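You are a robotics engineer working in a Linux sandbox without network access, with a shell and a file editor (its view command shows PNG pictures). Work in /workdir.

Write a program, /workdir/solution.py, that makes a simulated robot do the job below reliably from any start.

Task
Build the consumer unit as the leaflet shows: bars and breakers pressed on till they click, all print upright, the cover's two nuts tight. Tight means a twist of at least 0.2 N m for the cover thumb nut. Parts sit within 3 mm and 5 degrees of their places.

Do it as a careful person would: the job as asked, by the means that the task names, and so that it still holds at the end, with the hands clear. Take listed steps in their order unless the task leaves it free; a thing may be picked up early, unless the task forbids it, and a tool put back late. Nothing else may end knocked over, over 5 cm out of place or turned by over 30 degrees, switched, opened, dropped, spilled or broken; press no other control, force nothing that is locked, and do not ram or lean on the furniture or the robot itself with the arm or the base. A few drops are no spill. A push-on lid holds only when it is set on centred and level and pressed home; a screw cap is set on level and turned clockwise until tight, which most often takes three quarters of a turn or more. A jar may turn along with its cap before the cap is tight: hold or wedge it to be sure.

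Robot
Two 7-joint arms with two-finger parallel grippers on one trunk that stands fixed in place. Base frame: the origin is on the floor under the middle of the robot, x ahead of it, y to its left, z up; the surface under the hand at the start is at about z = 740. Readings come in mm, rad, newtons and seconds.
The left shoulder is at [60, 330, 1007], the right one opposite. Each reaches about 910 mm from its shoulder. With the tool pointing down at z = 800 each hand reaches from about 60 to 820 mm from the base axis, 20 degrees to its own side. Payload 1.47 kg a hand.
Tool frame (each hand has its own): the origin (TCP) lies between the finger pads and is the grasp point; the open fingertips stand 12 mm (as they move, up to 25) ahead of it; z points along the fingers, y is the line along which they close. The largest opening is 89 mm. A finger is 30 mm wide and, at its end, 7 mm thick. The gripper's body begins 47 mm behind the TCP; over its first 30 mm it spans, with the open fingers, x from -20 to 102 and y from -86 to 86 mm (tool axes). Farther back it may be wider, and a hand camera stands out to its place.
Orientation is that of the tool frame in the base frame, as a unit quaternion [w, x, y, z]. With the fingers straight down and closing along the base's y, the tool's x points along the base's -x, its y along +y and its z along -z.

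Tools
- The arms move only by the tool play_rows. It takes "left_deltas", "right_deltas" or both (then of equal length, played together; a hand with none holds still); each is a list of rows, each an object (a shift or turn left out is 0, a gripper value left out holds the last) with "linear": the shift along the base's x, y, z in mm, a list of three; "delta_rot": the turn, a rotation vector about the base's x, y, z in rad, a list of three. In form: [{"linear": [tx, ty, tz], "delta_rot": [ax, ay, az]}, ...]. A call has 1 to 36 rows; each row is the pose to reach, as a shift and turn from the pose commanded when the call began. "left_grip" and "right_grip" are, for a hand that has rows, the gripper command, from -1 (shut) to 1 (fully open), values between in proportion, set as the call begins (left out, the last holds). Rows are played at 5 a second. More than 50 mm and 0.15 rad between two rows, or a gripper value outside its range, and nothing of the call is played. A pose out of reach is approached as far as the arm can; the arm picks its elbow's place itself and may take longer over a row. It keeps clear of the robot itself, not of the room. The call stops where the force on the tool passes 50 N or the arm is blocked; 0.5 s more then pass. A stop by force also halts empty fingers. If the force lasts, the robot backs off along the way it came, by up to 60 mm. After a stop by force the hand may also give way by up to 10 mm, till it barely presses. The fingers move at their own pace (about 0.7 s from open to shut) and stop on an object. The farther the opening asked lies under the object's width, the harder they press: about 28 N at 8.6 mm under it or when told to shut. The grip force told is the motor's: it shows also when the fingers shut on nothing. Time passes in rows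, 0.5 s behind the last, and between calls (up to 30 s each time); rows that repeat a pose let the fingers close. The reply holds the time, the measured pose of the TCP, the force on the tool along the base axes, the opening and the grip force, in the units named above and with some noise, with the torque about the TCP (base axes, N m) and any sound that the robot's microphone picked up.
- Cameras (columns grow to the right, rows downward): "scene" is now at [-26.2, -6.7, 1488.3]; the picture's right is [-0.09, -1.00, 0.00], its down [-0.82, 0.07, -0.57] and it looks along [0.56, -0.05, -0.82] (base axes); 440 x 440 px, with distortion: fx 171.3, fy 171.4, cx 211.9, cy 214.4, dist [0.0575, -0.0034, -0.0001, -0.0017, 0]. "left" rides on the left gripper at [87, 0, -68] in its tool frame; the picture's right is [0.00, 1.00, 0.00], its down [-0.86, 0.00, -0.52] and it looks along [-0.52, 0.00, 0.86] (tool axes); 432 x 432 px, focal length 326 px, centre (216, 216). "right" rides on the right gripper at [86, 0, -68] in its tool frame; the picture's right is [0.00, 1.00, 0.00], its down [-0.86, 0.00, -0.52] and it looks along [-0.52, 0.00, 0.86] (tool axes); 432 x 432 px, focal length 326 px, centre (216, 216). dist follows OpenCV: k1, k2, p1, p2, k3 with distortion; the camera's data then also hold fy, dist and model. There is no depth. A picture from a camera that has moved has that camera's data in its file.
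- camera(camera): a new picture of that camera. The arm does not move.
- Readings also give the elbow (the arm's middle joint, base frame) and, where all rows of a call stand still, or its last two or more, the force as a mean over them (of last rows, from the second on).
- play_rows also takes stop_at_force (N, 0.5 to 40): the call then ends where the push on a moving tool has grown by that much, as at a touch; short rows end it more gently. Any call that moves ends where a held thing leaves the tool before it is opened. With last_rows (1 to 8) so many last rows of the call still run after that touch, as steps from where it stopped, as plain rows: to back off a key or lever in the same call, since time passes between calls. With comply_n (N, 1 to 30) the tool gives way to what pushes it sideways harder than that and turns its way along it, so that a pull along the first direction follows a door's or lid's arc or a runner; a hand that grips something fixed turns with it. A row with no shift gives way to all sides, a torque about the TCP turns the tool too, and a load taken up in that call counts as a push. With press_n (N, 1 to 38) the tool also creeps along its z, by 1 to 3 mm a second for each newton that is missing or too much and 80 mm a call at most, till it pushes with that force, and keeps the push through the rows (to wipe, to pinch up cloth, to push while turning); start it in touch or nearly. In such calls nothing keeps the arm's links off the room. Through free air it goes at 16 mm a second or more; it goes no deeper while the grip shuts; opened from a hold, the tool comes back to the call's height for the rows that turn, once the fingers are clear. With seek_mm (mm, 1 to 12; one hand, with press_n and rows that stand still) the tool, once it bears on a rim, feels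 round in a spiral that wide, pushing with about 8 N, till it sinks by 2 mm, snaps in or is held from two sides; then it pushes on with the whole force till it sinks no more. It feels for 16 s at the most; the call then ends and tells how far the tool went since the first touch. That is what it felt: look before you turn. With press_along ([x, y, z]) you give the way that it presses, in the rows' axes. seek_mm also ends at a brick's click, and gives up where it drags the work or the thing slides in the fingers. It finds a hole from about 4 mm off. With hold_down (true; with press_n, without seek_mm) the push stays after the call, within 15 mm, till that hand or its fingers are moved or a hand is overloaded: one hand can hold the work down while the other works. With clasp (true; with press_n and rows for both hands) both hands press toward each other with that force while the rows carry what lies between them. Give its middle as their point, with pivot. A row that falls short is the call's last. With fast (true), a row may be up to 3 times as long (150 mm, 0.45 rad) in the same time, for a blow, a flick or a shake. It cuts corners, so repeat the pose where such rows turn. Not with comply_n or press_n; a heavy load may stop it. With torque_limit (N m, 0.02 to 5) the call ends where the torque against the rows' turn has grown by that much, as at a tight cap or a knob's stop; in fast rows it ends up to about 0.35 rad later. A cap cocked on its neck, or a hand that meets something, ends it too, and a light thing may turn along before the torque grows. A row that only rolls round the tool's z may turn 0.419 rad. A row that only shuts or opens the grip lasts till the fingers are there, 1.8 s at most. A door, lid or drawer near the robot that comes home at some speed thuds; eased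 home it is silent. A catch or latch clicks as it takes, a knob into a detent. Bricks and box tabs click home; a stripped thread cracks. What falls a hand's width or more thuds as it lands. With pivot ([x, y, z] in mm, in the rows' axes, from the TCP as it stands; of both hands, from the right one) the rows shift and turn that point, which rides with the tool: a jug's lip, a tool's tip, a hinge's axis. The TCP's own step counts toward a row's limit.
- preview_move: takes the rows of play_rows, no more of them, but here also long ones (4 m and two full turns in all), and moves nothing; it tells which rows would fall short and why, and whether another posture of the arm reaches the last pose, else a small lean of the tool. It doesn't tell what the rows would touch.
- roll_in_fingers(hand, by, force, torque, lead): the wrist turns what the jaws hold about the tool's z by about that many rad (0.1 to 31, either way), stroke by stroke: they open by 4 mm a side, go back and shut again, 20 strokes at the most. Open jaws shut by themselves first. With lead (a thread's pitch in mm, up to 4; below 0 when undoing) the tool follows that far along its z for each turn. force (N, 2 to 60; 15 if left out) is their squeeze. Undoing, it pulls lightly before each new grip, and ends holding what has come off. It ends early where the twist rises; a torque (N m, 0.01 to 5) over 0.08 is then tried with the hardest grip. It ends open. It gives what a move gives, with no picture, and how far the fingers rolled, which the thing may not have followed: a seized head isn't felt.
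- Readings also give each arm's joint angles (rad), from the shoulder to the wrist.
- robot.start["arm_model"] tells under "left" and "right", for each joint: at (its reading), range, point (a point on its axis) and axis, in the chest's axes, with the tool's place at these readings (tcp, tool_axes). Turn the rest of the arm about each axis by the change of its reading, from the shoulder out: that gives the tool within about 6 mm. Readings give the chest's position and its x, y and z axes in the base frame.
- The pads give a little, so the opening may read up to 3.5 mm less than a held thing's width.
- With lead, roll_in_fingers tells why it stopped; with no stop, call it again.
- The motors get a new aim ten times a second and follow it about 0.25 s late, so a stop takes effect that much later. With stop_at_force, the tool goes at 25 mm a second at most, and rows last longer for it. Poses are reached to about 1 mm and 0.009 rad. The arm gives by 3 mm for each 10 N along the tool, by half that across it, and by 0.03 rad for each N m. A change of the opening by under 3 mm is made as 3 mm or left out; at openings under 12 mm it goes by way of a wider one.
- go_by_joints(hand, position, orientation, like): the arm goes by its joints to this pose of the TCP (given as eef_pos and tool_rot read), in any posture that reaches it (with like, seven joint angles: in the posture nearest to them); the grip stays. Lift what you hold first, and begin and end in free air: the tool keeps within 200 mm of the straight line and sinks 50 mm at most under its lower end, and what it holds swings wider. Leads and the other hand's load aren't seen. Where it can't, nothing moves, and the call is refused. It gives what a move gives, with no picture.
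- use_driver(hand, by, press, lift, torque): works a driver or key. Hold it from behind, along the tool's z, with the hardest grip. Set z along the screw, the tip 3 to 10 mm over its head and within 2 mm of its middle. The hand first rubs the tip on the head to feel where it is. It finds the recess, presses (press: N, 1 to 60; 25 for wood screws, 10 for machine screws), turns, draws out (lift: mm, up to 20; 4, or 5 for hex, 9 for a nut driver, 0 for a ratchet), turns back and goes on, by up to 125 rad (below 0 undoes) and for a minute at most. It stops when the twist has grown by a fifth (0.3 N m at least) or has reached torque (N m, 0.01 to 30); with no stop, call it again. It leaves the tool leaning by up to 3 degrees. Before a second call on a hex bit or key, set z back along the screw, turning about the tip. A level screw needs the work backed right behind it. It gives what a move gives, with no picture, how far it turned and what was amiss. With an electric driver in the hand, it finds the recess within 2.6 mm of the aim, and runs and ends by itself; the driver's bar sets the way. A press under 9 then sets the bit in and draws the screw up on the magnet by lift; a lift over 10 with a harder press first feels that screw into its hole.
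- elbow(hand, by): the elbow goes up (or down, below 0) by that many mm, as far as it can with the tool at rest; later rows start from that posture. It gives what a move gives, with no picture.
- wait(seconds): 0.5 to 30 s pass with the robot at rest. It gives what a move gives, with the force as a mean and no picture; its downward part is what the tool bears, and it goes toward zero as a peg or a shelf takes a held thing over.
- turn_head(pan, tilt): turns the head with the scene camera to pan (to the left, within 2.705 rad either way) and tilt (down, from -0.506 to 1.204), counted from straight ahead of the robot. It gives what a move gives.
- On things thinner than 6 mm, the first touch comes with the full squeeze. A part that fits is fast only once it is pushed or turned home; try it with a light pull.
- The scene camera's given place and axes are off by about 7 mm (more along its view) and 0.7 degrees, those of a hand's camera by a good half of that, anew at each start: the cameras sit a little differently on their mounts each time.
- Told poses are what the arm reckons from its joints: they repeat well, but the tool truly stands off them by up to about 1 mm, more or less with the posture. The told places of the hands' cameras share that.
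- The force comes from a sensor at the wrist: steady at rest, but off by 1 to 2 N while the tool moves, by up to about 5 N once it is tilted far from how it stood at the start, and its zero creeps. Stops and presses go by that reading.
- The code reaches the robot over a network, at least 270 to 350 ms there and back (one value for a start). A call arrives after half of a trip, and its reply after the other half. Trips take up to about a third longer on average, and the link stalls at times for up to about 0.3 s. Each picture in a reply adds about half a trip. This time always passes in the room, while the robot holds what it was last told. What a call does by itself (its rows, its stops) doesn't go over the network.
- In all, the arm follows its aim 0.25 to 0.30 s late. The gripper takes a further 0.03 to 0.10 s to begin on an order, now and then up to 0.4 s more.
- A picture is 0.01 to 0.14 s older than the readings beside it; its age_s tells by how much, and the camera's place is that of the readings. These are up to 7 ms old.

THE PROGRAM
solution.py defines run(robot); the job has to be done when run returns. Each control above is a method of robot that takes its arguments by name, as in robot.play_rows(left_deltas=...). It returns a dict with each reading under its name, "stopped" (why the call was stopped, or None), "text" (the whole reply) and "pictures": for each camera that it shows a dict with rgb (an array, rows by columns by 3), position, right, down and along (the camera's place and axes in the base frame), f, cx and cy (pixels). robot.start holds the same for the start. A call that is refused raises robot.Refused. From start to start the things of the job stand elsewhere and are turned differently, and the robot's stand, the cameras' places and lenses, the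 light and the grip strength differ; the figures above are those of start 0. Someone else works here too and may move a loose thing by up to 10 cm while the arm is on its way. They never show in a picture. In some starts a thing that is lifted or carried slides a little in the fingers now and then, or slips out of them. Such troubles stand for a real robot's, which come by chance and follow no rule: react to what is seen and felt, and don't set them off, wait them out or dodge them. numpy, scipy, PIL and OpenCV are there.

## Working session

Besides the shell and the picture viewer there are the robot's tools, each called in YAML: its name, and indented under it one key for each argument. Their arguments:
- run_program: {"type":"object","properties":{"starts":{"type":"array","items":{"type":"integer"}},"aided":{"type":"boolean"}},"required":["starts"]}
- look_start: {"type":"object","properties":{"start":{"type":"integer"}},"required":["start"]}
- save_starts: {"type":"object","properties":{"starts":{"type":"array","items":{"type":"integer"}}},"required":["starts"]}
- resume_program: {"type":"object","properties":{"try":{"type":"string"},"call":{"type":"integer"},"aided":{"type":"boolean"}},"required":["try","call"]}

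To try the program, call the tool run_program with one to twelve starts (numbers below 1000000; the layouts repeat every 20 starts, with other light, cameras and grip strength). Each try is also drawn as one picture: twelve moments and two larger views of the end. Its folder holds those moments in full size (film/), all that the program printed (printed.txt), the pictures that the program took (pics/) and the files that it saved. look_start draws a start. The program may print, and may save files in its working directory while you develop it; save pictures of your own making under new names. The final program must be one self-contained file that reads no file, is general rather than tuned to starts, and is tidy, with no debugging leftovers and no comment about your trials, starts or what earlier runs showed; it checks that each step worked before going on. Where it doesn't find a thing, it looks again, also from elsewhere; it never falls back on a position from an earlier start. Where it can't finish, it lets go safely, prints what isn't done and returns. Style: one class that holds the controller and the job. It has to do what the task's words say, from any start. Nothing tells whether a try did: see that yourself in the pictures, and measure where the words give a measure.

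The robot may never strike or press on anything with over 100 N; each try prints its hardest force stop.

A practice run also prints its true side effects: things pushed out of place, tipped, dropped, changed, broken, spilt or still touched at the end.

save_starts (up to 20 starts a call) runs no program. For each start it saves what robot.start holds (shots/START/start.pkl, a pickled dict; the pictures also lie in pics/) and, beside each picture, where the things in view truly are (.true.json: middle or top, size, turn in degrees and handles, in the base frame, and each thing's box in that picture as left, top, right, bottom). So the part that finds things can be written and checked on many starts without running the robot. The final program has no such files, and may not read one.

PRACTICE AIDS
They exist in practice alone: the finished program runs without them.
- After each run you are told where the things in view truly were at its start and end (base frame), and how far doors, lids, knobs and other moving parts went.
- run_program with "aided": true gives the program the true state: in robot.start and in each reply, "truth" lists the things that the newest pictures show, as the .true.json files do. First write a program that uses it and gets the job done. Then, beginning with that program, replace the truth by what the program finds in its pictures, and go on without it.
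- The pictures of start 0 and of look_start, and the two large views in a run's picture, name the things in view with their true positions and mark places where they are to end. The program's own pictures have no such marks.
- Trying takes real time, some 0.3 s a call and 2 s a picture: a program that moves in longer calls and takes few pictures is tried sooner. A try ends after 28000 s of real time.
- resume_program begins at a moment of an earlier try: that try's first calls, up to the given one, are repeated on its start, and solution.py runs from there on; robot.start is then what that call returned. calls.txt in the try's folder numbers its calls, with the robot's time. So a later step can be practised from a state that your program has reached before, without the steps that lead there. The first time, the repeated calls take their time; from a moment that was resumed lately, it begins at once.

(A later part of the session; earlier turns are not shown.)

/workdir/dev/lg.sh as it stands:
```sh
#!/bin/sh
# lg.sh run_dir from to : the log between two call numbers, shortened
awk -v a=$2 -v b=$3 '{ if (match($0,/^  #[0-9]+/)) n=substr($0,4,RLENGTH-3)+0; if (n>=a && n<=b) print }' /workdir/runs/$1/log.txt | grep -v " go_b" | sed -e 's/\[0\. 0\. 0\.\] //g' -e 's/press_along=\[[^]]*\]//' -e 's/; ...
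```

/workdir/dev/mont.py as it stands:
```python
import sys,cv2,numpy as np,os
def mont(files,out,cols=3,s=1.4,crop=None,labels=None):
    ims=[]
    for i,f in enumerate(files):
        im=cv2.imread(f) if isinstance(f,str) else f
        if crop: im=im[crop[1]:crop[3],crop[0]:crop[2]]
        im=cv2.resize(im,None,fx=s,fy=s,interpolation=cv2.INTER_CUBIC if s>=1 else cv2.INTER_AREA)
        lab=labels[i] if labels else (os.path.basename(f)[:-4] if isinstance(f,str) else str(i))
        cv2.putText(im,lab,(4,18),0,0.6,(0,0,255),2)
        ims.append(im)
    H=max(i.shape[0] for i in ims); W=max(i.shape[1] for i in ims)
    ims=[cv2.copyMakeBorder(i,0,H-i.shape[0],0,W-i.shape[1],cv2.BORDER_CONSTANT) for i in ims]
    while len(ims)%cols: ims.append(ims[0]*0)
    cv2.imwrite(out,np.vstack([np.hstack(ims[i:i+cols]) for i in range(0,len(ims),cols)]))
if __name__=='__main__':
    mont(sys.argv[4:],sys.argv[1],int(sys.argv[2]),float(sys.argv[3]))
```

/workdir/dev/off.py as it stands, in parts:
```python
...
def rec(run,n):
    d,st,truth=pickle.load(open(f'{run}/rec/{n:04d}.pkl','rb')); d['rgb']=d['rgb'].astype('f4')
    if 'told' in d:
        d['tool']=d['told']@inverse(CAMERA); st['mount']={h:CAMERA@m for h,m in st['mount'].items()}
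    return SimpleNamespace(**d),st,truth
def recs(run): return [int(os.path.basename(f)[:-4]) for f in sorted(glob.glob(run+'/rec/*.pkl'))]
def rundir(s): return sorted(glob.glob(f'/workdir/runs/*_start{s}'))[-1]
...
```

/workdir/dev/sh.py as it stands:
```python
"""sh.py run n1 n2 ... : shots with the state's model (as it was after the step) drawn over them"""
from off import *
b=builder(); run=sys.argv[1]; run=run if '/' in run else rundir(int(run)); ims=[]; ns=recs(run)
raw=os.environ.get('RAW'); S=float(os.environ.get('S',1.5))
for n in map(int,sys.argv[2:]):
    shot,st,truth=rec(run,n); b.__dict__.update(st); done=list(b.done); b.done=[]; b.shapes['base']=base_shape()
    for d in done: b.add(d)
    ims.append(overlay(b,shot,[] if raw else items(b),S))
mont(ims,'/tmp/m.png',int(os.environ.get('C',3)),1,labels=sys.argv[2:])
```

```bash
cd /workdir; cat > dev/tr.py <<'E'
"""tr.py run n... : truth of the parts relative to the true base at shots"""
from off import *
run=sys.argv[1]; run=run if '/' in run else rundir(int(run))
for n in map(int,sys.argv[2:]):
    shot,st,truth=rec(run,n)
    if n==int(sys.argv[2]) and os.environ.get('RAW'): print(truth[:3])
    print(n, [t['name'] for t in truth])
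E
cd dev; RAW=1 python tr.py 49 371
```

```text
[{'name': 'consumer unit base', 'centre': [498.0, -130.0, 776.0], 'size': [236.0, 200.0, 73.0], 'yaw': -97.0, 'tilt': 0, 'foot_top_z': [740.0, 813.0]}, {'name': 'consumer unit cover', 'centre': [401.0, -481.0, 750.0], 'size': [236.0, 200.0, 21.0], 'yaw': -160.0, 'tilt': 0, 'foot_top_z': [740.0, 761.0]}, {'name': 'neutral terminal bar', 'centre': [562.0, -86.0, 757.0], 'size': [80.0, 14.0, 27.0], 'yaw': -97.0, 'tilt': 0, 'foot_top_z': [743.0, 770.0]}]
371 ['consumer unit base', 'consumer unit cover', 'neutral terminal bar', 'earth terminal bar', 'insulated busbar', 'main switch module', 'earth leakage module', 'hob breaker module', 'oven breaker module', 'socket breaker module', 'fridge breaker module', 'light breaker module', 'cover thumb nut', 'leaflet']
```

```bash
cd /workdir/dev; RAW=1 S=1.3 python sh.py 49 347 350 371
```

```text
(no output)
```

View /tmp/m.png

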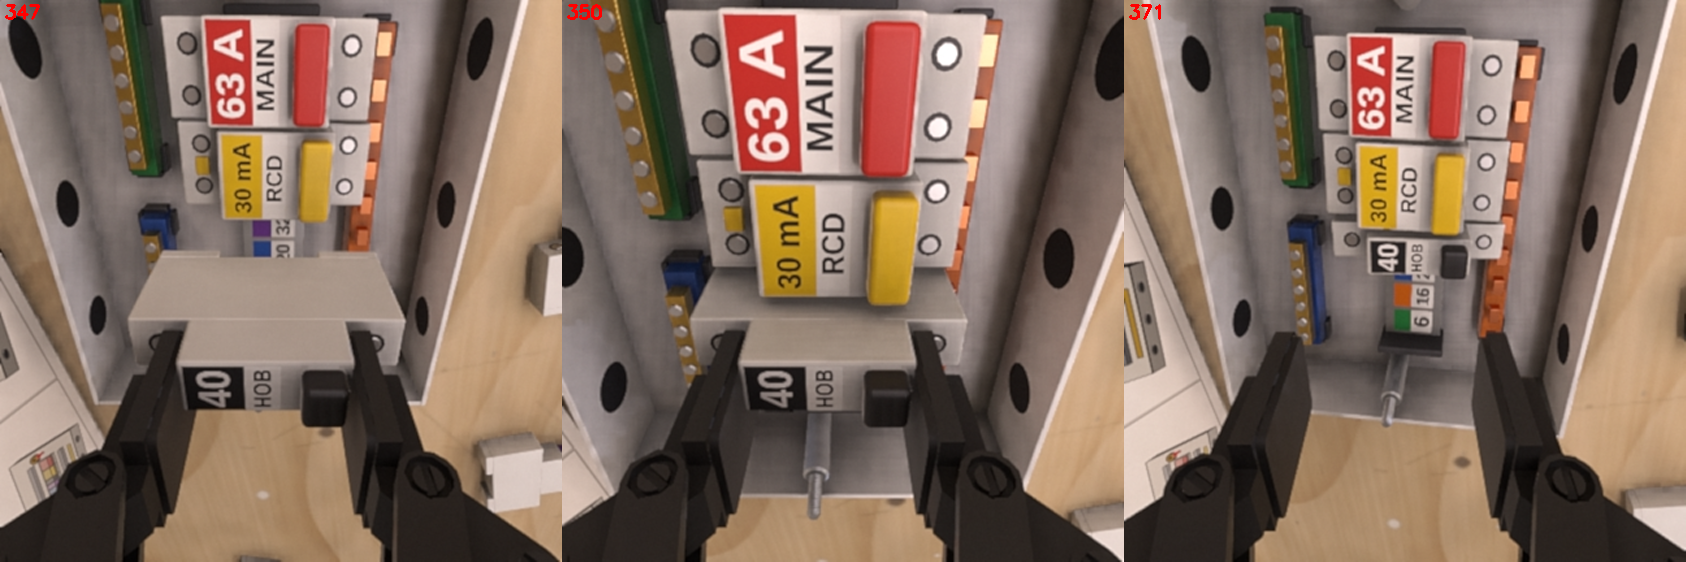

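```bash
cd /workdir; for s in 42 47 49; do echo "--- $s"; awk '/press_home/{p=1; k=0} p&&/press_n/{ if (match($0,/press_n=[0-9]+/)) n=substr($0,RSTART+8,RLENGTH-8); split($0,a,"->"); split(a[2],b,/[][]/); split(b[2],c,","); printf "%s:%s%s ", n, c[3]+0, ($0~/snap/?"*":"") ($0~/passed its limit/?"!":"") } /^DONE/{print $0; p=0}' runs/016_start$s/log.txt; done; grep -n "DONE\|press_home" runs/016_start42/log.txt | head -30 | tr '\n' ';'
```

```text
--- 42
18:775.7* 6:775.7 1:775.7 DONE busbar t 196.700
1:776.1 DONE earth bar t 331.900
18:773.3 25:772.1* 13:772.1 6:772 1:772.1 DONE neutral bar t 422.100
18:791.2 25:789.6* 13:789.4 6:789.4 1:789.5 DONE main switch t 508.600
18:800.5 25:799.1 32:788.6* 20:788.3 13:788.2 6:788.2 1:788.2 DONE earth leakage module t 603.200
18:819.2 25:818.9 32:818.6 38:818.4 38:818.3 26:818.3 20:818.2 13:818.2 6:818.6 1:818.8 DONE hob breaker t 703.500
18:819.7 25:819.2 32:818.6 38:818.3 38:818.1 26:817.9 20:817.9 13:817.9 6:817.8 1:818 DONE oven breaker t 812.800
18:819.2 25:818.7 32:818.3 38:817.9 38:815.2* 26:815.2 20:815.2 13:815.3 6:815.3 1:815.6 DONE socket breaker t 922.200
18:818.3 25:817.5 32:814.2* 20:814.2 13:814.1 6:814.2 1:814.1 DONE fridge breaker t 1019.900
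18:818.7 25:818.2 32:817.3 38:815.7*! 26:815.7 20:815.6 13:815.5 6:815.5 1:815.5 DONE light breaker t 1118.600
--- 47
18:780 25:778.8* 13:778.8 6:778.8 1:778.8 DONE busbar t 182.000
18:772.3* 6:772.3 1:772.3 DONE earth bar t 260.300
1:773.4 DONE neutral bar t 345.500
18:818.5 25:815.4* 13:815.2 6:815.2 1:815.2 DONE main switch t 443.600
18:792.2 25:790.8 32:785.1* 20:785 13:785 6:785 1:785 DONE earth leakage module t 537.500
18:815.7* 6:815.6 1:815.6 DONE hob breaker t 614.900
18:819 25:815.3* 13:815.3 6:815.3 1:815.8 DONE oven breaker t 707.400
18:817.7 25:815.5* 13:815.5 6:815.6 1:816 DONE socket breaker t 801.500
18:819.3 25:819.1 32:818.7 38:818.3 38:818.2 26:818.3 20:818.3 13:817.8 6:818.1 1:818.1 DONE fridge breaker t 906.800
18:819.1 25:819 32:818.4 38:818.1 38:817.5 26:815.3*! 20:815.3 13:815.3 6:815.2 1:815.3 DONE light breaker t 1016.300
--- 49
18:777.1 25:776.4* 13:776.4 6:776.4 1:776.4 DONE busbar t 197.700
18:774.4 25:773.7* 13:773.7 6:773.7 1:773.7 DONE earth bar t 282.600
18:772.9* 6:772.9 1:772.9 DONE neutral bar t 377.100
18:817.7 25:815.3* 13:815.2 6:815.3 1:815.6 DONE main switch t 463.200
18:791.4* 6:791.4 1:791.6 DONE earth leakage module t 544.000
18:819.4 25:819.1 32:818.2 38:818 38:815.5*! 26:815.5 20:815.7 13:816 6:816.6 1:816.9 DONE hob breaker t 644.700
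18:819.7 25:819.2 32:818.3 38:815.8* 26:815.8 20:815.7 13:815.4 6:815.2 1:815.1 DONE oven breaker t 743.900
18:819.8 25:818.9 32:818.3 38:815.2* 26:815.2 20:815.2 13:815.2 6:815 1:815.5 DONE socket breaker t 842.400
18:818.3 25:815.4* 13:815.3 6:815.3 1:815.3 DONE fridge breaker t 933.100
18:819.2 25:818.9 32:815.1*! 20:815.2 13:815.2 6:815.1 1:815.2 DONE light breaker t 1029.600
99: -- press_home right;109:DONE busbar t 196.700;205: -- press_home left;213:DONE earth bar t 331.900;268: -- press_home right;280:DONE neutral bar t 422.100;335: -- press_home left;347:DONE main switch t 508.600;403: -- press_home right;417:DONE earth leakage module t 603.200;473: -- press_home left;490:DONE hob breaker t 703.500;550: -- press_home left;567:DONE oven breaker t 812.800;626: -- press_home left;643:DONE socket breaker t 922.200;700: -- press_home right;714:DONE fridge breaker t 1019.900;771: -- press_home left;787:DONE light breaker t 1118.600;
```

```bash
cd /workdir; sed -n 460,490p runs/016_start42/log.txt | sed -e 's/\[0\. 0\. 0\.\] //g' -e 's/press_along=\[[^]]*\]//' | cut -c1-170; sed -n 540,567p runs/016_start42/log.txt | sed -e 's/\[0\. 0\. 0\.\] //g' -e 's/press_along=\[[^]]*\]//' | cut -c1-170; grep -n "" runs/016_start42/calls.txt | sed -n 400,404p | cut -c1-400
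```

```text
    measure hob breaker 100 score 0.826 share 1.000 moved [-0.   -0.    0.01 -0.   -0.   -0.  ] cpu 0.481
    measure base 1 score 0.785 share 0.523 moved [ 0.14  1.04 -0.03 -0.   -0.   -0.16]
  #373 t662 l play 2x [ 1.  -0.   0.7] [-0.001  0.001 -0.   ]  -> [432.8, -89.3, 900.8] F [-0.1, -0.3, -0.9] T [0.06, -0.02, 0.0] w 44.700  
  #374 t665 l play 12x [  0.2   0.5 -59.4] [-0.001  0.001 -0.   ] stop_at_force=7 -> [433.2, -88.7, 841.4] F [-0.5, -0.2, -0.7] T [0.05, -0.09, 0.0] w 44.700  
  #376 shot left
    measure hob breaker 1 score 0.833 share 0.718 moved [ 0.  0. -0. -0.  0.  0.]
    measure hob breaker 100 score 0.839 share 0.718 moved [-0.07  0.    0.08  0.    0.11 -0.  ] cpu 0.472
    measure base 1 score 0.663 share 0.375 moved [ 0.19  0.24  0.08 -0.    0.    0.09]
  #377 t669 l play 2x [ 0.2 -3.4  0.1] [-0.001  0.001  0.001]  -> [433.7, -91.6, 841.1] F [-0.1, -0.1, -0.6] T [0.04, -0.02, -0.01] w 44.700  
  #378 t670 l play 2x [-0.4 -0.3  0.4] [-0.001  0.001  0.001]  -> [432.4, -91.6, 841.7] F [-0.3, -0.1, -0.8] T [0.03, -0.06, -0.01] w 44.700  
  #379 t671 l play 2x [ 0.6 -0.3 -0.1] [-0.001  0.001  0.001]  -> [433.5, -92.0, 841.6] F [-0.3, 1.0, -1.2] T [0.11, -0.05, -0.06] w 44.700  
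  #380 t674 l play 10x [ -0.3  -0.  -27.1] [-0.001 -0.004 -0.   ] stop_at_force=4 -> [433.8, -92.0, 821.8] F [0.4, 0.5, -1.4] T [0.1, -0.1, -0.16] w 44.700  stopped in ro
  #381 t676 l play 7x press_n=10  comply_n=1.5 -> [434.4, -91.7, 820.2] F [-0.99, 2.7, 6.94] T [0.13, -0.1, -0.27] w 44.700  
 -- press_home left
  #382 t678 l play 7x press_n=18  comply_n=1.5 -> [434.8, -90.9, 819.2] F [-1.73, 2.29, 14.8] T [0.04, -0.08, -0.3] w 44.700  
  #383 t681 l play 7x press_n=25  comply_n=1.5 -> [435.2, -91.0, 818.9] F [-1.99, 2.19, 22.57] T [0.06, 0.07, -0.25] w 44.700  
  #384 t683 l play 7x press_n=32  comply_n=1.5 -> [435.6, -91.0, 818.6] F [-1.45, 1.73, 29.5] T [0.01, 0.08, -0.22] w 44.700  
  #385 t685 l play 7x press_n=38  comply_n=1.5 -> [435.7, -91.0, 818.4] F [-1.11, 1.58, 35.62] T [-0.13, 0.21, -0.48] w 44.700  
  #386 t688 l play 7x press_n=38  comply_n=1.5 -> [435.7, -91.0, 818.3] F [-0.3, 0.32, 36.91] T [-0.25, 0.26, -0.57] w 44.700  
  #387 t690 l play 7x press_n=26  comply_n=1.5 -> [435.5, -91.1, 818.3] F [1.43, -2.39, 26.93] T [-0.29, 0.07, -0.5] w 44.700  
  #388 t692 l play 7x press_n=20  comply_n=1.5 -> [435.4, -91.2, 818.2] F [1.15, -2.22, 20.33] T [-0.24, 0.15, -0.56] w 44.700  
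  #389 t694 l play 7x press_n=13  comply_n=1.5 -> [434.8, -91.4, 818.2] F [1.02, -1.98, 13.55] T [-0.24, 0.35, -0.81] w 45.200  
  #390 t697 l play 7x press_n=6  comply_n=1.5 -> [433.7, -92.1, 818.6] F [0.77, -2.34, 6.53] T [-0.15, 0.3, -0.82] w 45.200  
  #391 t699 l play 7x press_n=1  comply_n=1.5 -> [433.6, -92.5, 818.8] F [-0.15, -3.19, 1.41] T [-0.07, 0.03, -0.84] w 45.200  
  #392 t700 l play 1x left_grip=0.12 -> [435.1, -89.5, 818.1] F [-0.48, -0.19, 2.02] T [0.08, 0.04, -0.04] w 50.500  
  #393 t702 l play 6x [ 0.   0.  84.2]  -> [434.2, -90.4, 902.0] F [-0.4, 0.1, -0.1] T [0.0, -0.07, -0.02] w 50.500  
 -- confirm left hob breaker
  #395 shot left
    measure base 1 score 0.735 share 0.749 moved [-0.46 -0.37 -0.03  0.   -0.   -0.02]
    measure hob breaker 1 score 0.757 share 0.646 moved [-1.58 -1.29 -1.31 -2.04  0.59  0.8 ]
DONE hob breaker t 703.500
    measure oven breaker 1 score 0.779 share 0.743 moved [ 0. -0.  0. -0.  0.  0.]
    measure oven breaker 100 score 0.779 share 0.743 moved [ 0.09 -0.    0.03  0.   -0.08  0.  ] cpu 0.524
    measure base 1 score 0.618 share 0.418 moved [-0.23 -0.01  0.12 -0.    0.    0.07]
  #435 t775 l play 2x [ 0.  -2.9 -0.4] [-0.006  0.     0.001]  -> [433.4, -73.8, 841.3] F [-0.5, 1.5, 0.2] T [0.15, -0.14, 0.06] w 45.200  
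  #436 t776 l play 2x [ 0.  -0.1  0.3] [ 0.    -0.    -0.003]  -> [433.3, -73.9, 841.3] F [0.4, 1.7, -0.3] T [0.19, -0.13, 0.09] w 45.200  
  #437 t778 l play 2x [0.1 0.  0.3] [ 0.    -0.    -0.003]  -> [432.9, -73.8, 841.8] F [-0.9, 0.9, -0.9] T [0.14, -0.04, 0.03] w 45.200  
  #438 t779 l play 2x [ 0.4 -0.1 -0.1] [-0.002  0.     0.005]  -> [433.1, -73.7, 841.9] F [-0.8, 0.5, -0.8] T [0.11, -0.07, 0.02] w 45.200  
  #439 t780 l play 2x [ 0.3 -0.2 -0.2] [-0.002  0.     0.005]  -> [434.0, -74.0, 841.5] F [-0.7, 2.0, -0.6] T [0.21, -0.03, 0.08] w 45.200  
  #440 t783 l play 9x [ -0.6   0.1 -26.8] [ 0.002 -0.001 -0.008] stop_at_force=4 -> [434.2, -73.8, 820.3] F [-0.5, 1.2, -1.2] T [0.13, -0.12, 0.06] w 45.200  stopped in r
  #441 t785 l play 7x press_n=10  comply_n=1.5 -> [433.8, -74.0, 820.0] F [-1.4, 1.98, 7.39] T [0.04, -0.1, 0.11] w 45.200  
 -- press_home left
  #442 t788 l play 7x press_n=18  comply_n=1.5 -> [434.1, -73.2, 819.7] F [-1.65, 1.75, 15.38] T [0.08, -0.05, 0.04] w 45.200  
  #443 t790 l play 7x press_n=25  comply_n=1.5 -> [434.5, -73.2, 819.2] F [-1.43, 1.99, 22.61] T [0.01, 0.08, 0.06] w 45.200  
  #444 t792 l play 7x press_n=32  comply_n=1.5 -> [435.2, -72.8, 818.6] F [-1.24, 1.76, 29.44] T [0.02, 0.09, -0.01] w 45.200  
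  #445 t794 l play 7x press_n=38  comply_n=1.5 -> [435.5, -72.9, 818.3] F [-1.36, 1.82, 35.86] T [0.0, 0.18, 0.03] w 45.200  
  #446 t797 l play 7x press_n=38  comply_n=1.5 -> [435.4, -72.8, 818.1] F [-0.45, 0.73, 36.64] T [-0.01, 0.4, 0.08] w 45.200  
  #447 t799 l play 7x press_n=26  comply_n=1.5 -> [435.5, -73.0, 817.9] F [0.78, -1.52, 27.1] T [-0.01, -0.1, 0.11] w 45.200  
  #448 t801 l play 7x press_n=20  comply_n=1.5 -> [435.4, -72.7, 817.9] F [0.72, -1.94, 19.99] T [-0.17, -0.06, -0.05] w 45.200  
  #449 t804 l play 7x press_n=13  comply_n=1.5 -> [434.7, -72.1, 817.9] F [1.31, -2.01, 13.46] T [0.0, 0.32, 0.03] w 45.200  
  #450 t806 l play 7x press_n=6  comply_n=1.5 -> [434.3, -71.9, 817.8] F [0.91, -2.09, 6.1] T [-0.03, 0.21, -0.05] w 45.200  
  #451 t808 l play 7x press_n=1  comply_n=1.5 -> [434.8, -71.6, 818.0] F [1.11, -2.99, 1.37] T [-0.09, -0.39, 0.03] w 44.700  
  #452 t809 l play 1x left_grip=0.12 -> [434.5, -70.4, 817.6] F [-0.33, -0.6, 1.94] T [0.1, -0.13, 0.02] w 50.500  
  #453 t812 l play 6x [ 0.   0.  84.2]  -> [433.7, -71.0, 901.0] F [-0.2, -0.3, -0.1] T [0.06, -0.04, -0.01] w 50.500  
 -- confirm left oven breaker
  #455 shot left
    measure base 1 score 0.722 share 0.734 moved [ 0.6  -0.23 -0.01 -0.   -0.   -0.12]
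    measure oven breaker 1 score 0.524 share 0.676 moved [-2.6  -0.66  2.26 -2.5   3.33 -1.26]
DONE oven breaker t 812.800
400:400 723.6 s play_rows
401:401 725.0 s wait
402:402 725.3 s camera
403:403 728.0 s play_rows
404:404 729.3 s wait
```

```bash
cd /workdir; W=175 dev/lg.sh 016_start47 579 660 | sed -e 's/58 N$//' | head -120
```

```text
 #579 shot right
 measure cover 1 score 0.713 share 0.661 moved [-0.85 -0.62 -0. -0. -0. -0.03]
 #580 t1024 r play 1x [-1. 0.5 -7.8] [-0.003 0.003 -0.004] -> [429.4, -434.3, 842.4] F [0.1, 0.7, -0.2] T [-0.08, 0.04, 0.0] w 27.600 
 #581 t1028 r play 14x [ 0.6 0.4 -68.7] [ 0.004 -0.007 0.005] stop_at_force=7 -> [430.1, -433.6, 773.4] F [0.2, 0.7, 0.0] T [-0.09, 0.04, -0.01] w 27.600 
 #582 t1030 r play 1x right_grip=-1.0 -> [430.0, -433.7, 773.7] F [0.12, 0.74, -0.08] T [-0.35, 0.1, -0.11] w 12.000 
 #584 shot right
 gripped off [0.13 0. 0.09 0. 0.24 0. ] traced 135
 #585 t1034 r play 7x [ 0. 0. 92.] -> [429.7, -434.1, 865.5] F [0.1, 0.6, -3.5] T [-0.07, -0.11, 0.0] w 12.000 
 #587 shot right
 measure cover 1 score 0.831 share 0.993 moved [ 0. 0. 0. -0. 0. 0.]
 measure cover 100 score 0.857 share 1.000 moved [ 0.01 0.01 -0.2 0.02 0.07 -0. ] cpu 0.5
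== pass_on @587 right ['cover']
 -- seat right
 #592 shot right
 measure cover 1 score 0.688 share 0.993 moved [ 0. 0. 0. -0. -0. -0.]
 measure cover 100 score 0.771 share 1.000 moved [-0.2 0.01 -0.49 -0. -0.23 0. ] cpu 0.6
 measure base 1 score 0.549 share 0.201 moved [ 0.01 1.37 -0. 0. -0. 0.81]
 #593 t1047 r play 2x [-0.6 1.1 -0.4] [-0. -0.003 0.011] -> [486.8, -94.9, 872.3] F [0.1, 0.6, -3.3] T [0.06, 0.06, 0.0] w 12.000 
 #594 t1048 r play 4x [ -0.7 0.1 -16.5] [-0.005 0.004 0.006] stop_at_force=7 -> [485.9, -94.4, 856.3] F [0.4, 0.8, -3.3] T [0.03, 0.1, 0.01] w 12.000 
 #596 shot right
 measure cover 1 score 0.660 share 0.993 moved [ 0. 0. 0. -0. 0. 0.]
 measure cover 100 score 0.754 share 1.000 moved [-0.23 0. -0.7 0. -0.02 -0.01] cpu 0.6
 measure base 1 score 0.495 share 0.179 moved [ 0.07 0.36 0.01 0. 0. -0.11]
 #597 t1052 r play 2x [ 0.3 0.2 -0.3] [ 0.005 -0.001 -0.003] -> [485.8, -94.7, 856.2] F [0.2, 0.8, -3.3] T [0.02, 0.09, 0.01] w 12.000 
 #598 t1053 r play 2x [ 0.3 0.3 -0.3] [ 0.005 -0.001 -0.003] -> [486.5, -94.0, 854.9] F [-0.1, 0.6, -3.2] T [0.06, 0.04, 0.0] w 12.000 
 #599 t1055 r play 2x [-0.2 -0.3 0.7] [-0.005 -0.002 0.003] -> [486.2, -94.8, 856.3] F [0.4, 0.5, -3.4] T [0.07, 0.11, -0.01] w 12.000 
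 #600 t1056 r play 2x [-0. 0.3 -0.4] [ 0.001 0.002 -0.002] -> [486.1, -94.6, 856.0] F [0.3, 0.7, -3.0] T [0.04, 0.1, -0.01] w 12.000 
 #601 t1058 r play 11x [ 0.1 0.2 -30.2] [-0.003 -0. 0.004] stop_at_force=4 -> [486.2, -94.4, 841.4] F [0.2, 0.3, -2.8] T [0.0, 0.07, -0.01] w 12.000 58 N | STOP8 touch
 #602 t1061 r play 7x press_n=3 comply_n=1.5 -> [486.5, -94.1, 841.0] F [0.02, 0.38, -0.06] T [-0.13, 0.03, -0.09] w 12.000 
 #603 t1065 r play 7x press_n=10 seek_mm=3 -> [486.2, -92.1, 834.4] F [-0.5, 0.66, 4.43] T [-0.05, 0.15, 0.07] w 12.000 the right tool went since the first touch: [-0.5, 2.0, 
 #604 t1067 r play 7x press_n=1 comply_n=1.5 -> [486.3, -92.2, 834.6] F [0.03, 0.39, -1.95] T [-0.02, 0.16, 0.03] w 12.000 
!! seat RuntimeError it does not go down to its place
!! pass_on RuntimeError it does not go down to its place
 #605 t1069 r play 3x [ 0. 0. 36.] -> [486.2, -92.1, 870.8] F [0.1, 0.7, -3.3] T [0.05, 0.07, -0.01] w 12.000 
== pass_on @605 right ['cover']
 -- seat right
 #608 shot right
 measure cover 1 score 0.699 share 0.993 moved [ 0. 0. 0. -0. 0. -0.]
 measure cover 100 score 0.835 share 0.970 moved [-0.38 0.01 -0.21 0.02 0.93 -0.01] cpu 0.7
 measure base 1 score 0.561 share 0.201 moved [ 0.1 -0.03 0. 0. 0. -0.04]
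 #609 t1074 r play 4x [ 0.3 -0. -17. ] [ 0.001 -0.014 -0.001] stop_at_force=7 -> [486.6, -94.0, 856.3] F [0.3, 0.8, -3.1] T [0.02, 0.11, 0.0] w 12.000 
 #611 shot right
 measure cover 1 score 0.823 share 0.970 moved [ 0. 0. 0. 0. -0. 0.]
 measure cover 100 score 0.840 share 0.970 moved [-0.01 0.01 -0.02 0.02 0.06 -0.01] cpu 0.6
 measure base 1 score 0.504 share 0.200 moved [-0.12 0. -0.02 -0. 0. -0.1 ]
 #612 t1078 r play 2x [-0.5 -0.3 -0.4] [ 0.004 -0.001 -0.002] -> [486.7, -94.2, 855.1] F [0.2, 0.7, -3.2] T [0.04, 0.1, 0.0] w 12.000 
 #613 t1079 r play 2x [-0.5 -0.2 0.7] [-0. -0.003 -0.002] -> [485.4, -95.2, 856.1] F [0.2, 0.8, -2.9] T [0.03, 0.08, -0.01] w 12.000 
 #614 t1080 r play 2x [ 0.6 0.6 -0.1] [-0.001 0.003 0.005] -> [485.8, -93.7, 856.3] F [0.4, 0.6, -3.3] T [0.07, 0.1, -0.01] w 12.000 
 #615 t1082 r play 2x [ 0.2 -0.6 -0.3] [ 0.002 0.002 -0.002] -> [486.3, -94.7, 856.1] F [0.1, 0.6, -3.2] T [0.06, 0.07, 0.0] w 12.000 
 #616 t1083 r play 2x [-0.2 0.2 -0.1] [-0.002 0.001 -0.002] -> [486.4, -94.7, 856.1] F [0.0, 0.7, -3.1] T [0.05, 0.05, 0.0] w 12.000 
 #617 t1085 r play 11x [ -0.3 0.3 -30.2] [-0.003 0.002 -0.002] stop_at_force=4 -> [485.8, -94.9, 841.0] F [0.1, 0.2, -2.3] T [-0.01, 0.07, 0.01] w 12.000 58 N | STOP8 touch
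 #618 t1088 r play 7x press_n=3 comply_n=1.5 -> [486.2, -94.7, 840.6] F [-0.27, -0.45, -0.43] T [-0.08, 0.11, -0.01] w 12.000 
 #619 t1090 r play 7x press_n=10 seek_mm=3 -> [486.5, -93.7, 835.6] F [0.17, 1.27, 3.47] T [-0.07, 0.08, -0.01] w 12.000 the right tool went since the first touch: [0.1, 0.9, 
 #620 t1092 r play 7x press_n=1 comply_n=1.5 -> [486.5, -93.8, 835.7] F [0.7, 0.85, -2.2] T [-0.03, 0.06, 0.03] w 12.000 
!! seat RuntimeError it does not go down to its place
!! pass_on RuntimeError it does not go down to its place
 #621 t1094 r play 3x [ 0. 0. 35.7] -> [486.2, -93.8, 871.4] F [0.3, 0.4, -3.2] T [0.11, 0.1, -0.01] w 12.000 
== pass_on @621 right ['cover']
 -- seat right
 #624 shot right
 measure cover 1 score 0.736 share 0.970 moved [-0. 0. 0. 0. 0. 0.]
 measure cover 100 score 0.765 share 0.970 moved [-0.17 0. -0.38 0. 0.58 -0. ] cpu 0.6
 measure base 1 score 0.591 share 0.208 moved [ 0.5 0.3 0. 0. -0. -0.07]
 #625 t1099 r play 4x [ 0.4 -0.1 -16.9] [-0.001 0.002 -0.002] stop_at_force=7 -> [486.5, -94.4, 856.0] F [0.2, 0.2, -3.4] T [0.12, 0.1, 0.0] w 12.000 
 #627 shot right
 measure cover 1 score 0.729 share 0.970 moved [ 0. -0. -0. 0. 0. 0.]
 measure cover 100 score 0.780 share 0.970 moved [-0.07 0. -0.4 -0. 0.51 0. ] cpu 0.5
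 measure base 1 score 0.502 share 0.186 moved [ 0.2 0.16 -0.01 -0. 0. -0.31]
 #628 t1103 r play 2x [ 0.4 0.5 -0.1] [-0.001 0.002 -0.006] -> [487.4, -93.5, 855.8] F [0.0, 0.5, -2.9] T [0.07, 0.05, 0.01] w 12.000 
 #629 t1105 r play 10x [ -0.4 -0.2 -29.8] [ 0.005 -0.001 0.003] stop_at_force=4 -> [487.1, -93.5, 848.9] F [0.3, 0.5, -3.0] T [0.08, 0.1, 0.0] w 12.000 58 N | STOP5 touch
 #630 t1107 r play 7x press_n=3 comply_n=1.5 -> [486.2, -94.6, 840.5] F [0.26, 0.18, -2.71] T [0.02, 0.08, 0.09] w 12.000 
 #631 t1115 r play 7x press_n=10 seek_mm=3 -> [486.5, -95.8, 828.2] F [-1.19, 0.59, 4.12] T [0.11, 0.03, 0.03] w 12.000 the right tool went since the first touch: [-1.1, -1.3,
 #632 t1117 r play 7x press_n=1 comply_n=1.5 -> [487.0, -95.4, 828.6] F [-0.01, 0.46, -2.28] T [0.15, 0.07, 0.01] w 12.000 
 #633 t1119 r play 1x right_grip=-0.62 -> [487.1, -95.1, 828.8] F [0.26, 0.43, -0.51] T [-0.03, 0.06, 0.0] w 16.700 
 #634 t1120 r play 3x [ 0. 0. 45.] -> [487.1, -95.6, 873.1] F [0.4, 0.7, -0.2] T [-0.09, 0.08, -0.01] w 16.700 
 -- confirm right cover
 #636 shot right
 measure base 1 score 0.249 share 0.736 moved [-0.43 -0.5 -0.05 -0. 0. -0.86]
!! confirm RuntimeError base no longer in place
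!! seat RuntimeError base no longer in place
!! pass_on RuntimeError base no longer in place
== search @636 []
 #637 t1124 r play 1x right_grip=1.0 -> [487.2, -95.6, 872.8] F [0.11, 0.61, -0.1] T [-0.08, 0.02, 0.0] w 88.300 
 #640 shot right
 #643 shot right
 #646 shot right
detect cpu 0.638 [640, 643, 646] missing ['base'] {}
 #650 shot left
 #653 shot left
 #656 shot left
 #659 shot left
```

```bash
cd /workdir/dev; S=1.3 python sh.py 47 592 596 636
```

```text
(no output)
```

View /tmp/m.png

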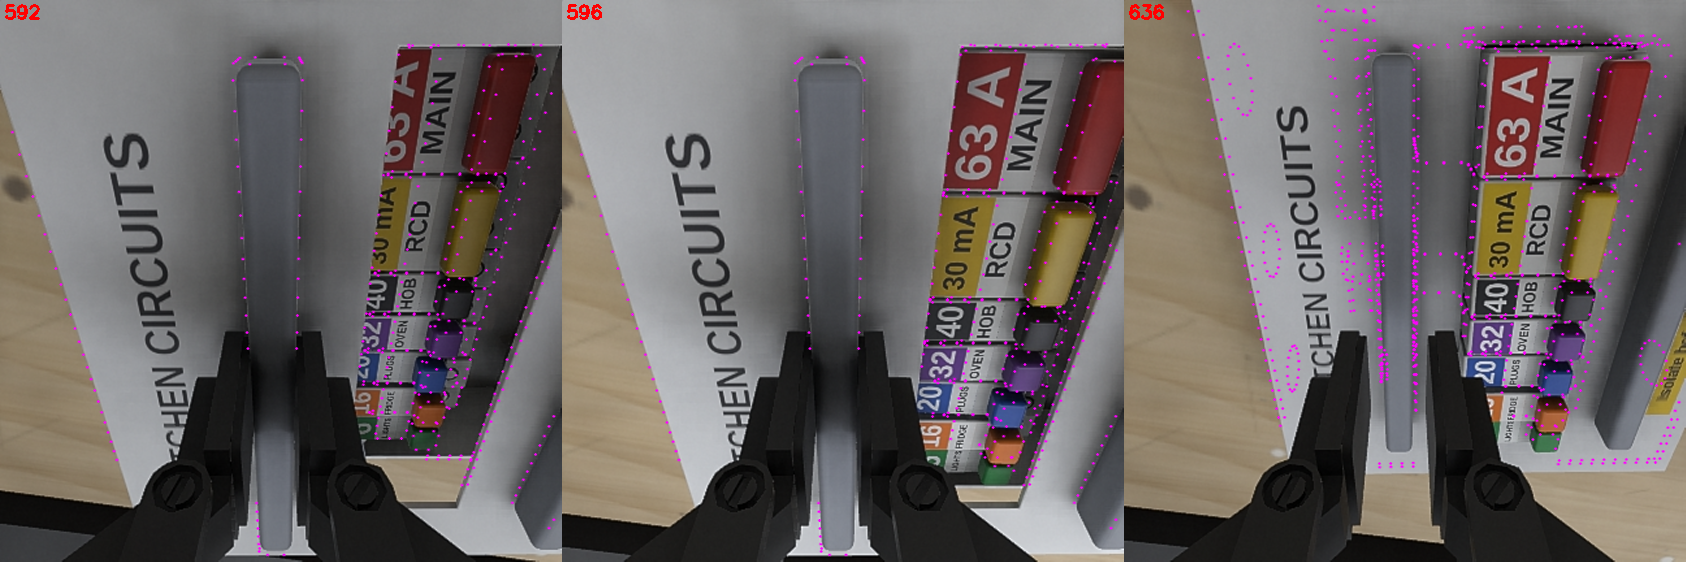

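```bash
cd /workdir; for s in 40 48; do n=$(grep -n -m1 '^!!' runs/016_start$s/log.txt | cut -d: -f1); echo "--- $s"; sed -n $((n-22)),$((n+8))p runs/016_start$s/log.txt | sed -e 's/\[0\. 0\. 0\.\] //g' -e 's/  */ /g' | cut -c1-200; done
```

```text
--- 40
 #123 t226 l go_b -> [480.8, 151.6, 940.9] F [0.3, -1.4, -0.2] T [0.17, 0.02, -0.1] w 79.900 [-0.014, 0.222, 0.089, 1.953, 0.682, 1.415, 0.716] 
 #124 t227 l go_b -> [485.9, 170.8, 899.0] F [0.0, -1.6, -0.3] T [0.17, -0.03, -0.08] w 79.900 [-0.155, 0.38, 0.147, 1.93, 0.75, 1.457, 0.73] 
 #126 shot left
 measure earth bar 1 score 0.703 share 1.000 moved [ 0. 0. 0. 0. -0. -0.]
 measure earth bar 100 score 0.774 share 1.000 moved [-0. -1.67 0.76 -2.28 0. -0. ] cpu 0.554
 #127 t233 r go_b -> [461.9, 125.0, 990.8] F [0.1, -0.1, 0.3] T [0.01, 0.03, -0.01] w 26.100 [0.515, 0.218, 0.335, 1.834, 0.017, 0.754, 1.318] 
 #129 shot right
 measure earth bar 20 score 0.880 share 0.874 moved [-2.72 1.46 -3.68 -1.13 2.71 -0.15]
 #130 t237 r play 1x [ 4.7 6.7 -9.6] [0.002 0.052 0.015] -> [466.6, 132.7, 981.1] F [-0.2, -0.1, 0.3] T [0.01, -0.01, -0.02] w 26.100 
 #131 t240 r play 14x [ 7.9 19.7 -64.4] [ 0.004 -0.002 -0.001] stop_at_force=7 -> [474.0, 152.8, 917.3] F [0.3, 0.1, 0.4] T [-0.02, 0.06, 0.01] w 26.100 
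 #132 t241 r play 1x right_grip=-1.0 -> [474.3, 152.6, 916.6] F [0.22, 0.05, 0.49] T [-0.09, 0.08, 0.04] w 13.900 
 #134 shot right
 gripped off [ 0.56 0. -2.54 0. 1.83 0. ] traced 156
 #135 t244 l play 1x left_grip=1.0 -> [485.9, 171.1, 898.8] F [0.23, -1.87, 0.22] T [0.16, 0.02, -0.14] w 88.800 
 #136 t246 l play 3x [29.8 54.7 43.6] -> [515.6, 225.9, 942.4] F [0.3, -1.8, 0.4] T [0.2, 0.02, -0.14] w 88.800 
 #138 shot right
 measure earth bar 1 score 0.902 share 1.000 moved [ 0. 0. 0. -0. -0. -0.]
 measure earth bar 100 score 0.906 share 1.000 moved [-0.13 0. -0.09 -0. 0.12 0.01] cpu 0.501
== pass_on @138 right ['earth bar']
 -- seat right
 #139 t251 l go_b -> [361.0, 469.7, 1038.9] F [-0.1, -0.2, 0.0] T [0.02, 0.0, 0.0] w 88.800 [-0.473, -0.501, 0.028, 2.304, 0.017, 1.342, 0.049] 
 #140 t253 r go_b -> [574.6, -137.3, 865.4] F [0.0, -1.2, 0.0] T [0.12, -0.01, 0.0] w 0.000 [0.286, 0.351, 0.072, 1.901, 0.0, 0.857, 1.862] heard: thud | stopped (right hand): the held thing left the 
!! seat RuntimeError it slipped out of the fingers
!! pass_on RuntimeError it slipped out of the fingers
== search @140 []
 #141 t255 r play 1x right_grip=1.0 -> [573.6, -133.7, 865.5] F [0.12, -0.32, 0.25] T [0.05, 0.02, 0.0] w 88.800 
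 #142 t256 r go_b -> [574.9, -182.7, 976.2] F [0.1, -0.5, -0.1] T [0.08, 0.02, 0.01] w 88.800 [0.346, 0.262, 0.007, 1.681, -0.185, 1.267, 1.988] 
 #144 shot right
 #145 t264 r go_b -> [574.7, -255.5, 949.6] F [-0.5, 0.5, 0.8] T [-0.16, -0.04, -0.09] w 88.800 [-0.176, 0.298, -0.024, 1.887, 0.909, 1.337, -2.176] 
 #147 shot right
 #148 t268 r go_b -> [518.8, -165.2, 884.0] F [-0.7, 0.0, -0.2] T [-0.02, -0.1, 0.01] w 88.800 [0.456, 0.415, -0.168, 1.71, 0.131, 1.363, -0.237] 
--- 48
 gripped off [0.17 0. 0.62 0. 0.03 0. ] traced 100
 #101 t193 l play 7x [ 0. 0. 92.] -> [356.9, 8.2, 854.9] F [-0.4, -0.3, -0.9] T [0.03, -0.04, -0.03] w 80.000 
 #103 shot left
 measure earth bar 1 score 0.889 share 1.000 moved [ 0. -0. 0. 0. 0. -0.]
 measure earth bar 100 score 0.889 share 1.000 moved [ 0. -0.02 0.1 -0.03 0. -0. ] cpu 0.458
== pass_on @103 left ['earth bar']
 -- hand_over left
 #104 t197 r play 1x right_grip=-0.42 -> [360.0, -470.3, 1040.1] F [0.37, 0.35, -0.35] T [-0.04, 0.04, 0.0] w 26.000 
 #105 t200 l go_b -> [386.3, 171.5, 905.0] F [-0.5, -0.3, -0.3] T [0.07, 0.01, 0.06] w 80.000 [-0.293, 0.295, 0.185, 2.218, 0.862, 1.621, 0.531] 
 #107 shot left
 measure earth bar 1 score 0.680 share 1.000 moved [-0. 0. 0. 0. 0. 0.]
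 measure earth bar 100 score 0.845 share 1.000 moved [ 0. -4.52 7.98 26.18 -0. 0.01] cpu 0.468
 #108 t204 r go_b -> [522.1, -235.7, 962.8] F [1.0, -0.2, 1.1] T [0.03, 0.18, 0.02] w 26.000 [0.185, -0.269, 0.019, 2.548, -0.133, 0.344, 0.866] 
 #109 t206 r go_b -> [332.0, 74.9, 948.5] F [1.4, 0.8, 0.2] T [-0.11, 0.13, 0.09] w 26.000 [0.81, -0.031, 0.044, 2.798, -0.293, -0.665, 1.695] 
 #111 shot right
 measure earth bar 20 score 0.430 share 0.938 moved [-2.98 7.82 -5.84 2.43 1.36 0.14]
 #112 t210 r play 1x [ 5.9 12.2 -4.2] [ 0.041 -0.012 0.022] -> [339.1, 87.1, 943.9] F [1.5, 0.9, 0.1] T [-0.1, 0.11, 0.1] w 26.000 
 #113 t213 r play 14x [ 27.4 53. -32.2] [ 0.002 -0.001 -0.001] stop_at_force=7 -> [366.2, 139.9, 911.6] F [1.3, 0.9, -0.2] T [-0.07, 0.09, 0.08] w 26.000 
 #114 t214 r play 1x right_grip=-1.0 -> [366.0, 139.8, 911.5] F [1.48, 1.04, 0.23] T [-0.24, 0.31, 0.1] w 15.600 
 #116 shot right
 gripped off [-1.24 0. 1.94 0. 1.26 0. ] traced 95
 #117 t218 l play 1x left_grip=1.0 -> [386.4, 171.2, 904.6] F [-0.26, 0.08, -0.04] T [0.0, 0.05, 0.06] w 88.800 
!! hand_over RuntimeError it slipped out of the fingers
!! pass_on RuntimeError it slipped out of the fingers
 #118 t219 l play 1x [ 0. 0. 12.2] -> [386.4, 171.3, 916.5] F [-0.1, -0.2, -0.4] T [-0.01, 0.08, 0.03] w 88.800 
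== search @118 []
 #119 t220 l play 1x left_grip=1.0 -> [386.3, 171.2, 916.5] F [-0.07, -0.27, -0.31] T [-0.02, 0.08, 0.02] w 88.800 
 #120 t221 r go_b -> [372.1, 55.7, 892.2] F [1.2, 0.7, 0.0] T [-0.1, 0.13, 0.06] w 8.100 [0.787, 0.143, -0.002, 2.742, -0.246, -0.684, 1.801] 
 #121 go_by_joints REFUSED it found no way there; nothing moved
 #122 t223 r go_b -> [490.8, -72.3, 905.1] F [0.9, -0.1, 1.0] T [-0.05, 0.22, 0.07] w 8.100 [0.653, -0.023, -0.164, 2.634, -0.216, -0.176, 1.393] 
 #123 t225 r go_b -> [528.9, -237.2, 937.4] F [0.6, -0.3, -0.1] T [0.05, 0.13, 0.03] w 8.100 [0.291, -0.187, -0.098, 2.524, -0.175, 0.33, 0.983] 
```

```bash
cd /workdir/dev; S=1.0 C=4 python sh.py 48 103 107 111 116; cat > /tmp/a.py <<'E'
import sys; sys.path.insert(0,'/workdir/dev')
from off import *
for n in (103,107,111,116):
    shot,st,truth=rec(rundir(48),n)
    print(n,[t for t in truth if 'earth term' in t['name']])
E
python /tmp/a.py
```

```text
103 [{'name': 'earth terminal bar', 'centre': [355.0, 10.0, 838.0], 'size': [80.0, 14.0, 27.0], 'yaw': -137.0, 'tilt': 90, 'foot_top_z': [831.0, 845.0]}]
107 [{'name': 'earth terminal bar', 'centre': [379.0, 159.0, 897.0], 'size': [80.0, 14.0, 27.0], 'yaw': -29.0, 'tilt': 33, 'foot_top_z': [882.0, 913.0]}]
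111 [{'name': 'earth terminal bar', 'centre': [379.0, 159.0, 897.0], 'size': [80.0, 14.0, 27.0], 'yaw': -29.0, 'tilt': 33, 'foot_top_z': [882.0, 913.0]}]
116 [{'name': 'earth terminal bar', 'centre': [379.0, 159.0, 897.0], 'size': [80.0, 14.0, 27.0], 'yaw': -29.0, 'tilt': 33, 'foot_top_z': [882.0, 912.0]}]
```

View /tmp/m.png

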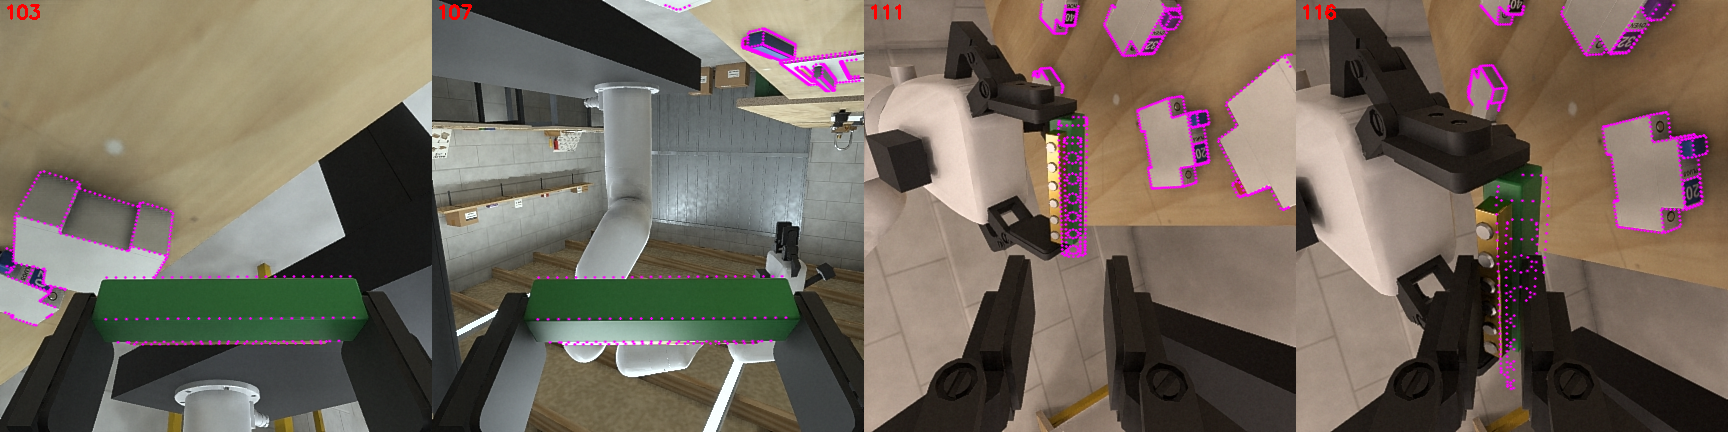

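```bash
cd /workdir/dev; RAW=1 S=1.0 C=4 python sh.py 40 138 144 147 150; cat > /tmp/a.py <<'E'
import sys; sys.path.insert(0,'/workdir/dev')
from off import *
for n in (144,):
    shot,st,truth=rec(rundir(40),n)
    print(n,[t for t in truth if 'earth term' in t['name'] or 'base' in t['name']])
print(recs(rundir(40)))
E
python /tmp/a.py
```

```text
144 [{'name': 'consumer unit base', 'centre': [515.0, -100.0, 776.0], 'size': [236.0, 200.0, 73.0], 'yaw': -90.0, 'tilt': 0, 'foot_top_z': [740.0, 813.0]}, {'name': 'earth terminal bar', 'centre': [598.0, -110.0, 750.0], 'size': [80.0, 14.0, 27.0], 'yaw': -91.0, 'tilt': 90, 'foot_top_z': [743.0, 757.0]}]
[5, 8, 11, 14, 17, 20, 23, 26, 29, 32, 36, 41, 45, 48, 51, 55, 61, 67, 70, 74, 77, 83, 87, 92, 95, 109, 113, 118, 121, 126, 129, 134, 138, 144, 147, 151, 155, 158, 161, 164, 167, 170, 173, 176, 179, 182, 185, 188, 191, 194, 197, 200]Traceback (most recent call last):
  File "/workdir/dev/sh.py", line 6, in <module>
    shot,st,truth=rec(run,n); b.__dict__.update(st); done=list(b.done); b.done=[]; b.shapes['base']=base_shape()
                  ~~~^^^^^^^
  File "/workdir/dev/off.py", line 18, in rec
    d,st,truth=pickle.load(open(f'{run}/rec/{n:04d}.pkl','rb')); d['rgb']=d['rgb'].astype('f4')
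                           ~~~~^^^^^^^^^^^^^^^^^^^^^^^^^^^^^^^
FileNotFoundError: [Errno 2] No such file or directory: '/workdir/runs/016_start40/rec/0150.pkl'
```

View /tmp/m.png

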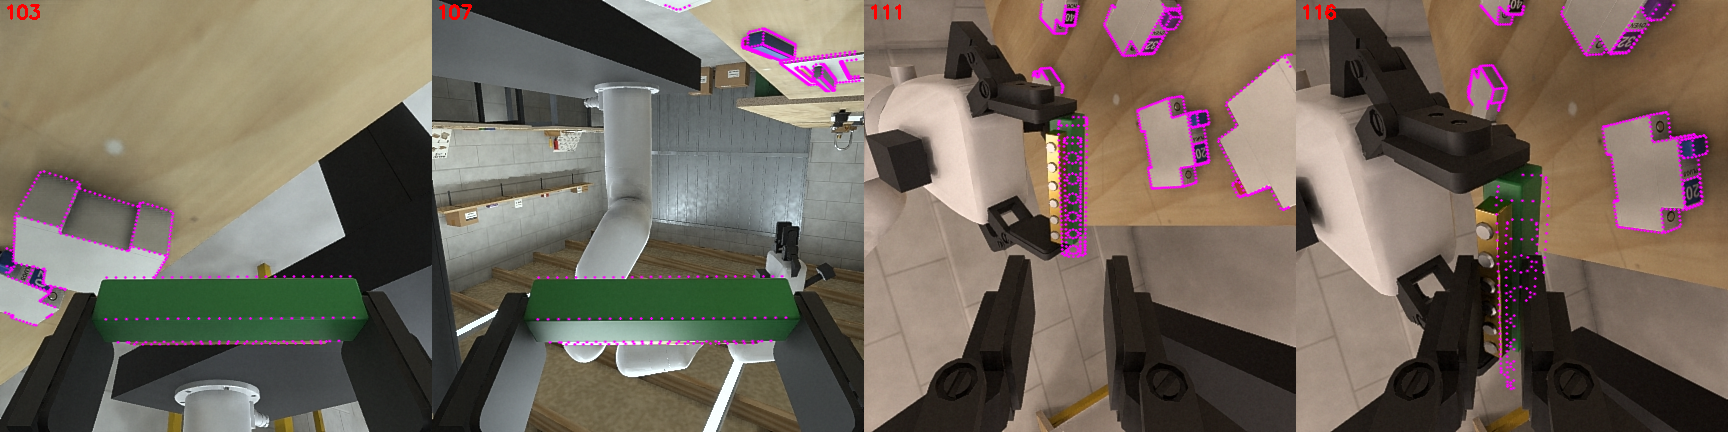

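```bash
cd /workdir/dev; RAW=1 S=1.0 C=4 python sh.py 40 138 144 147 151
```

```text
(no output)
```

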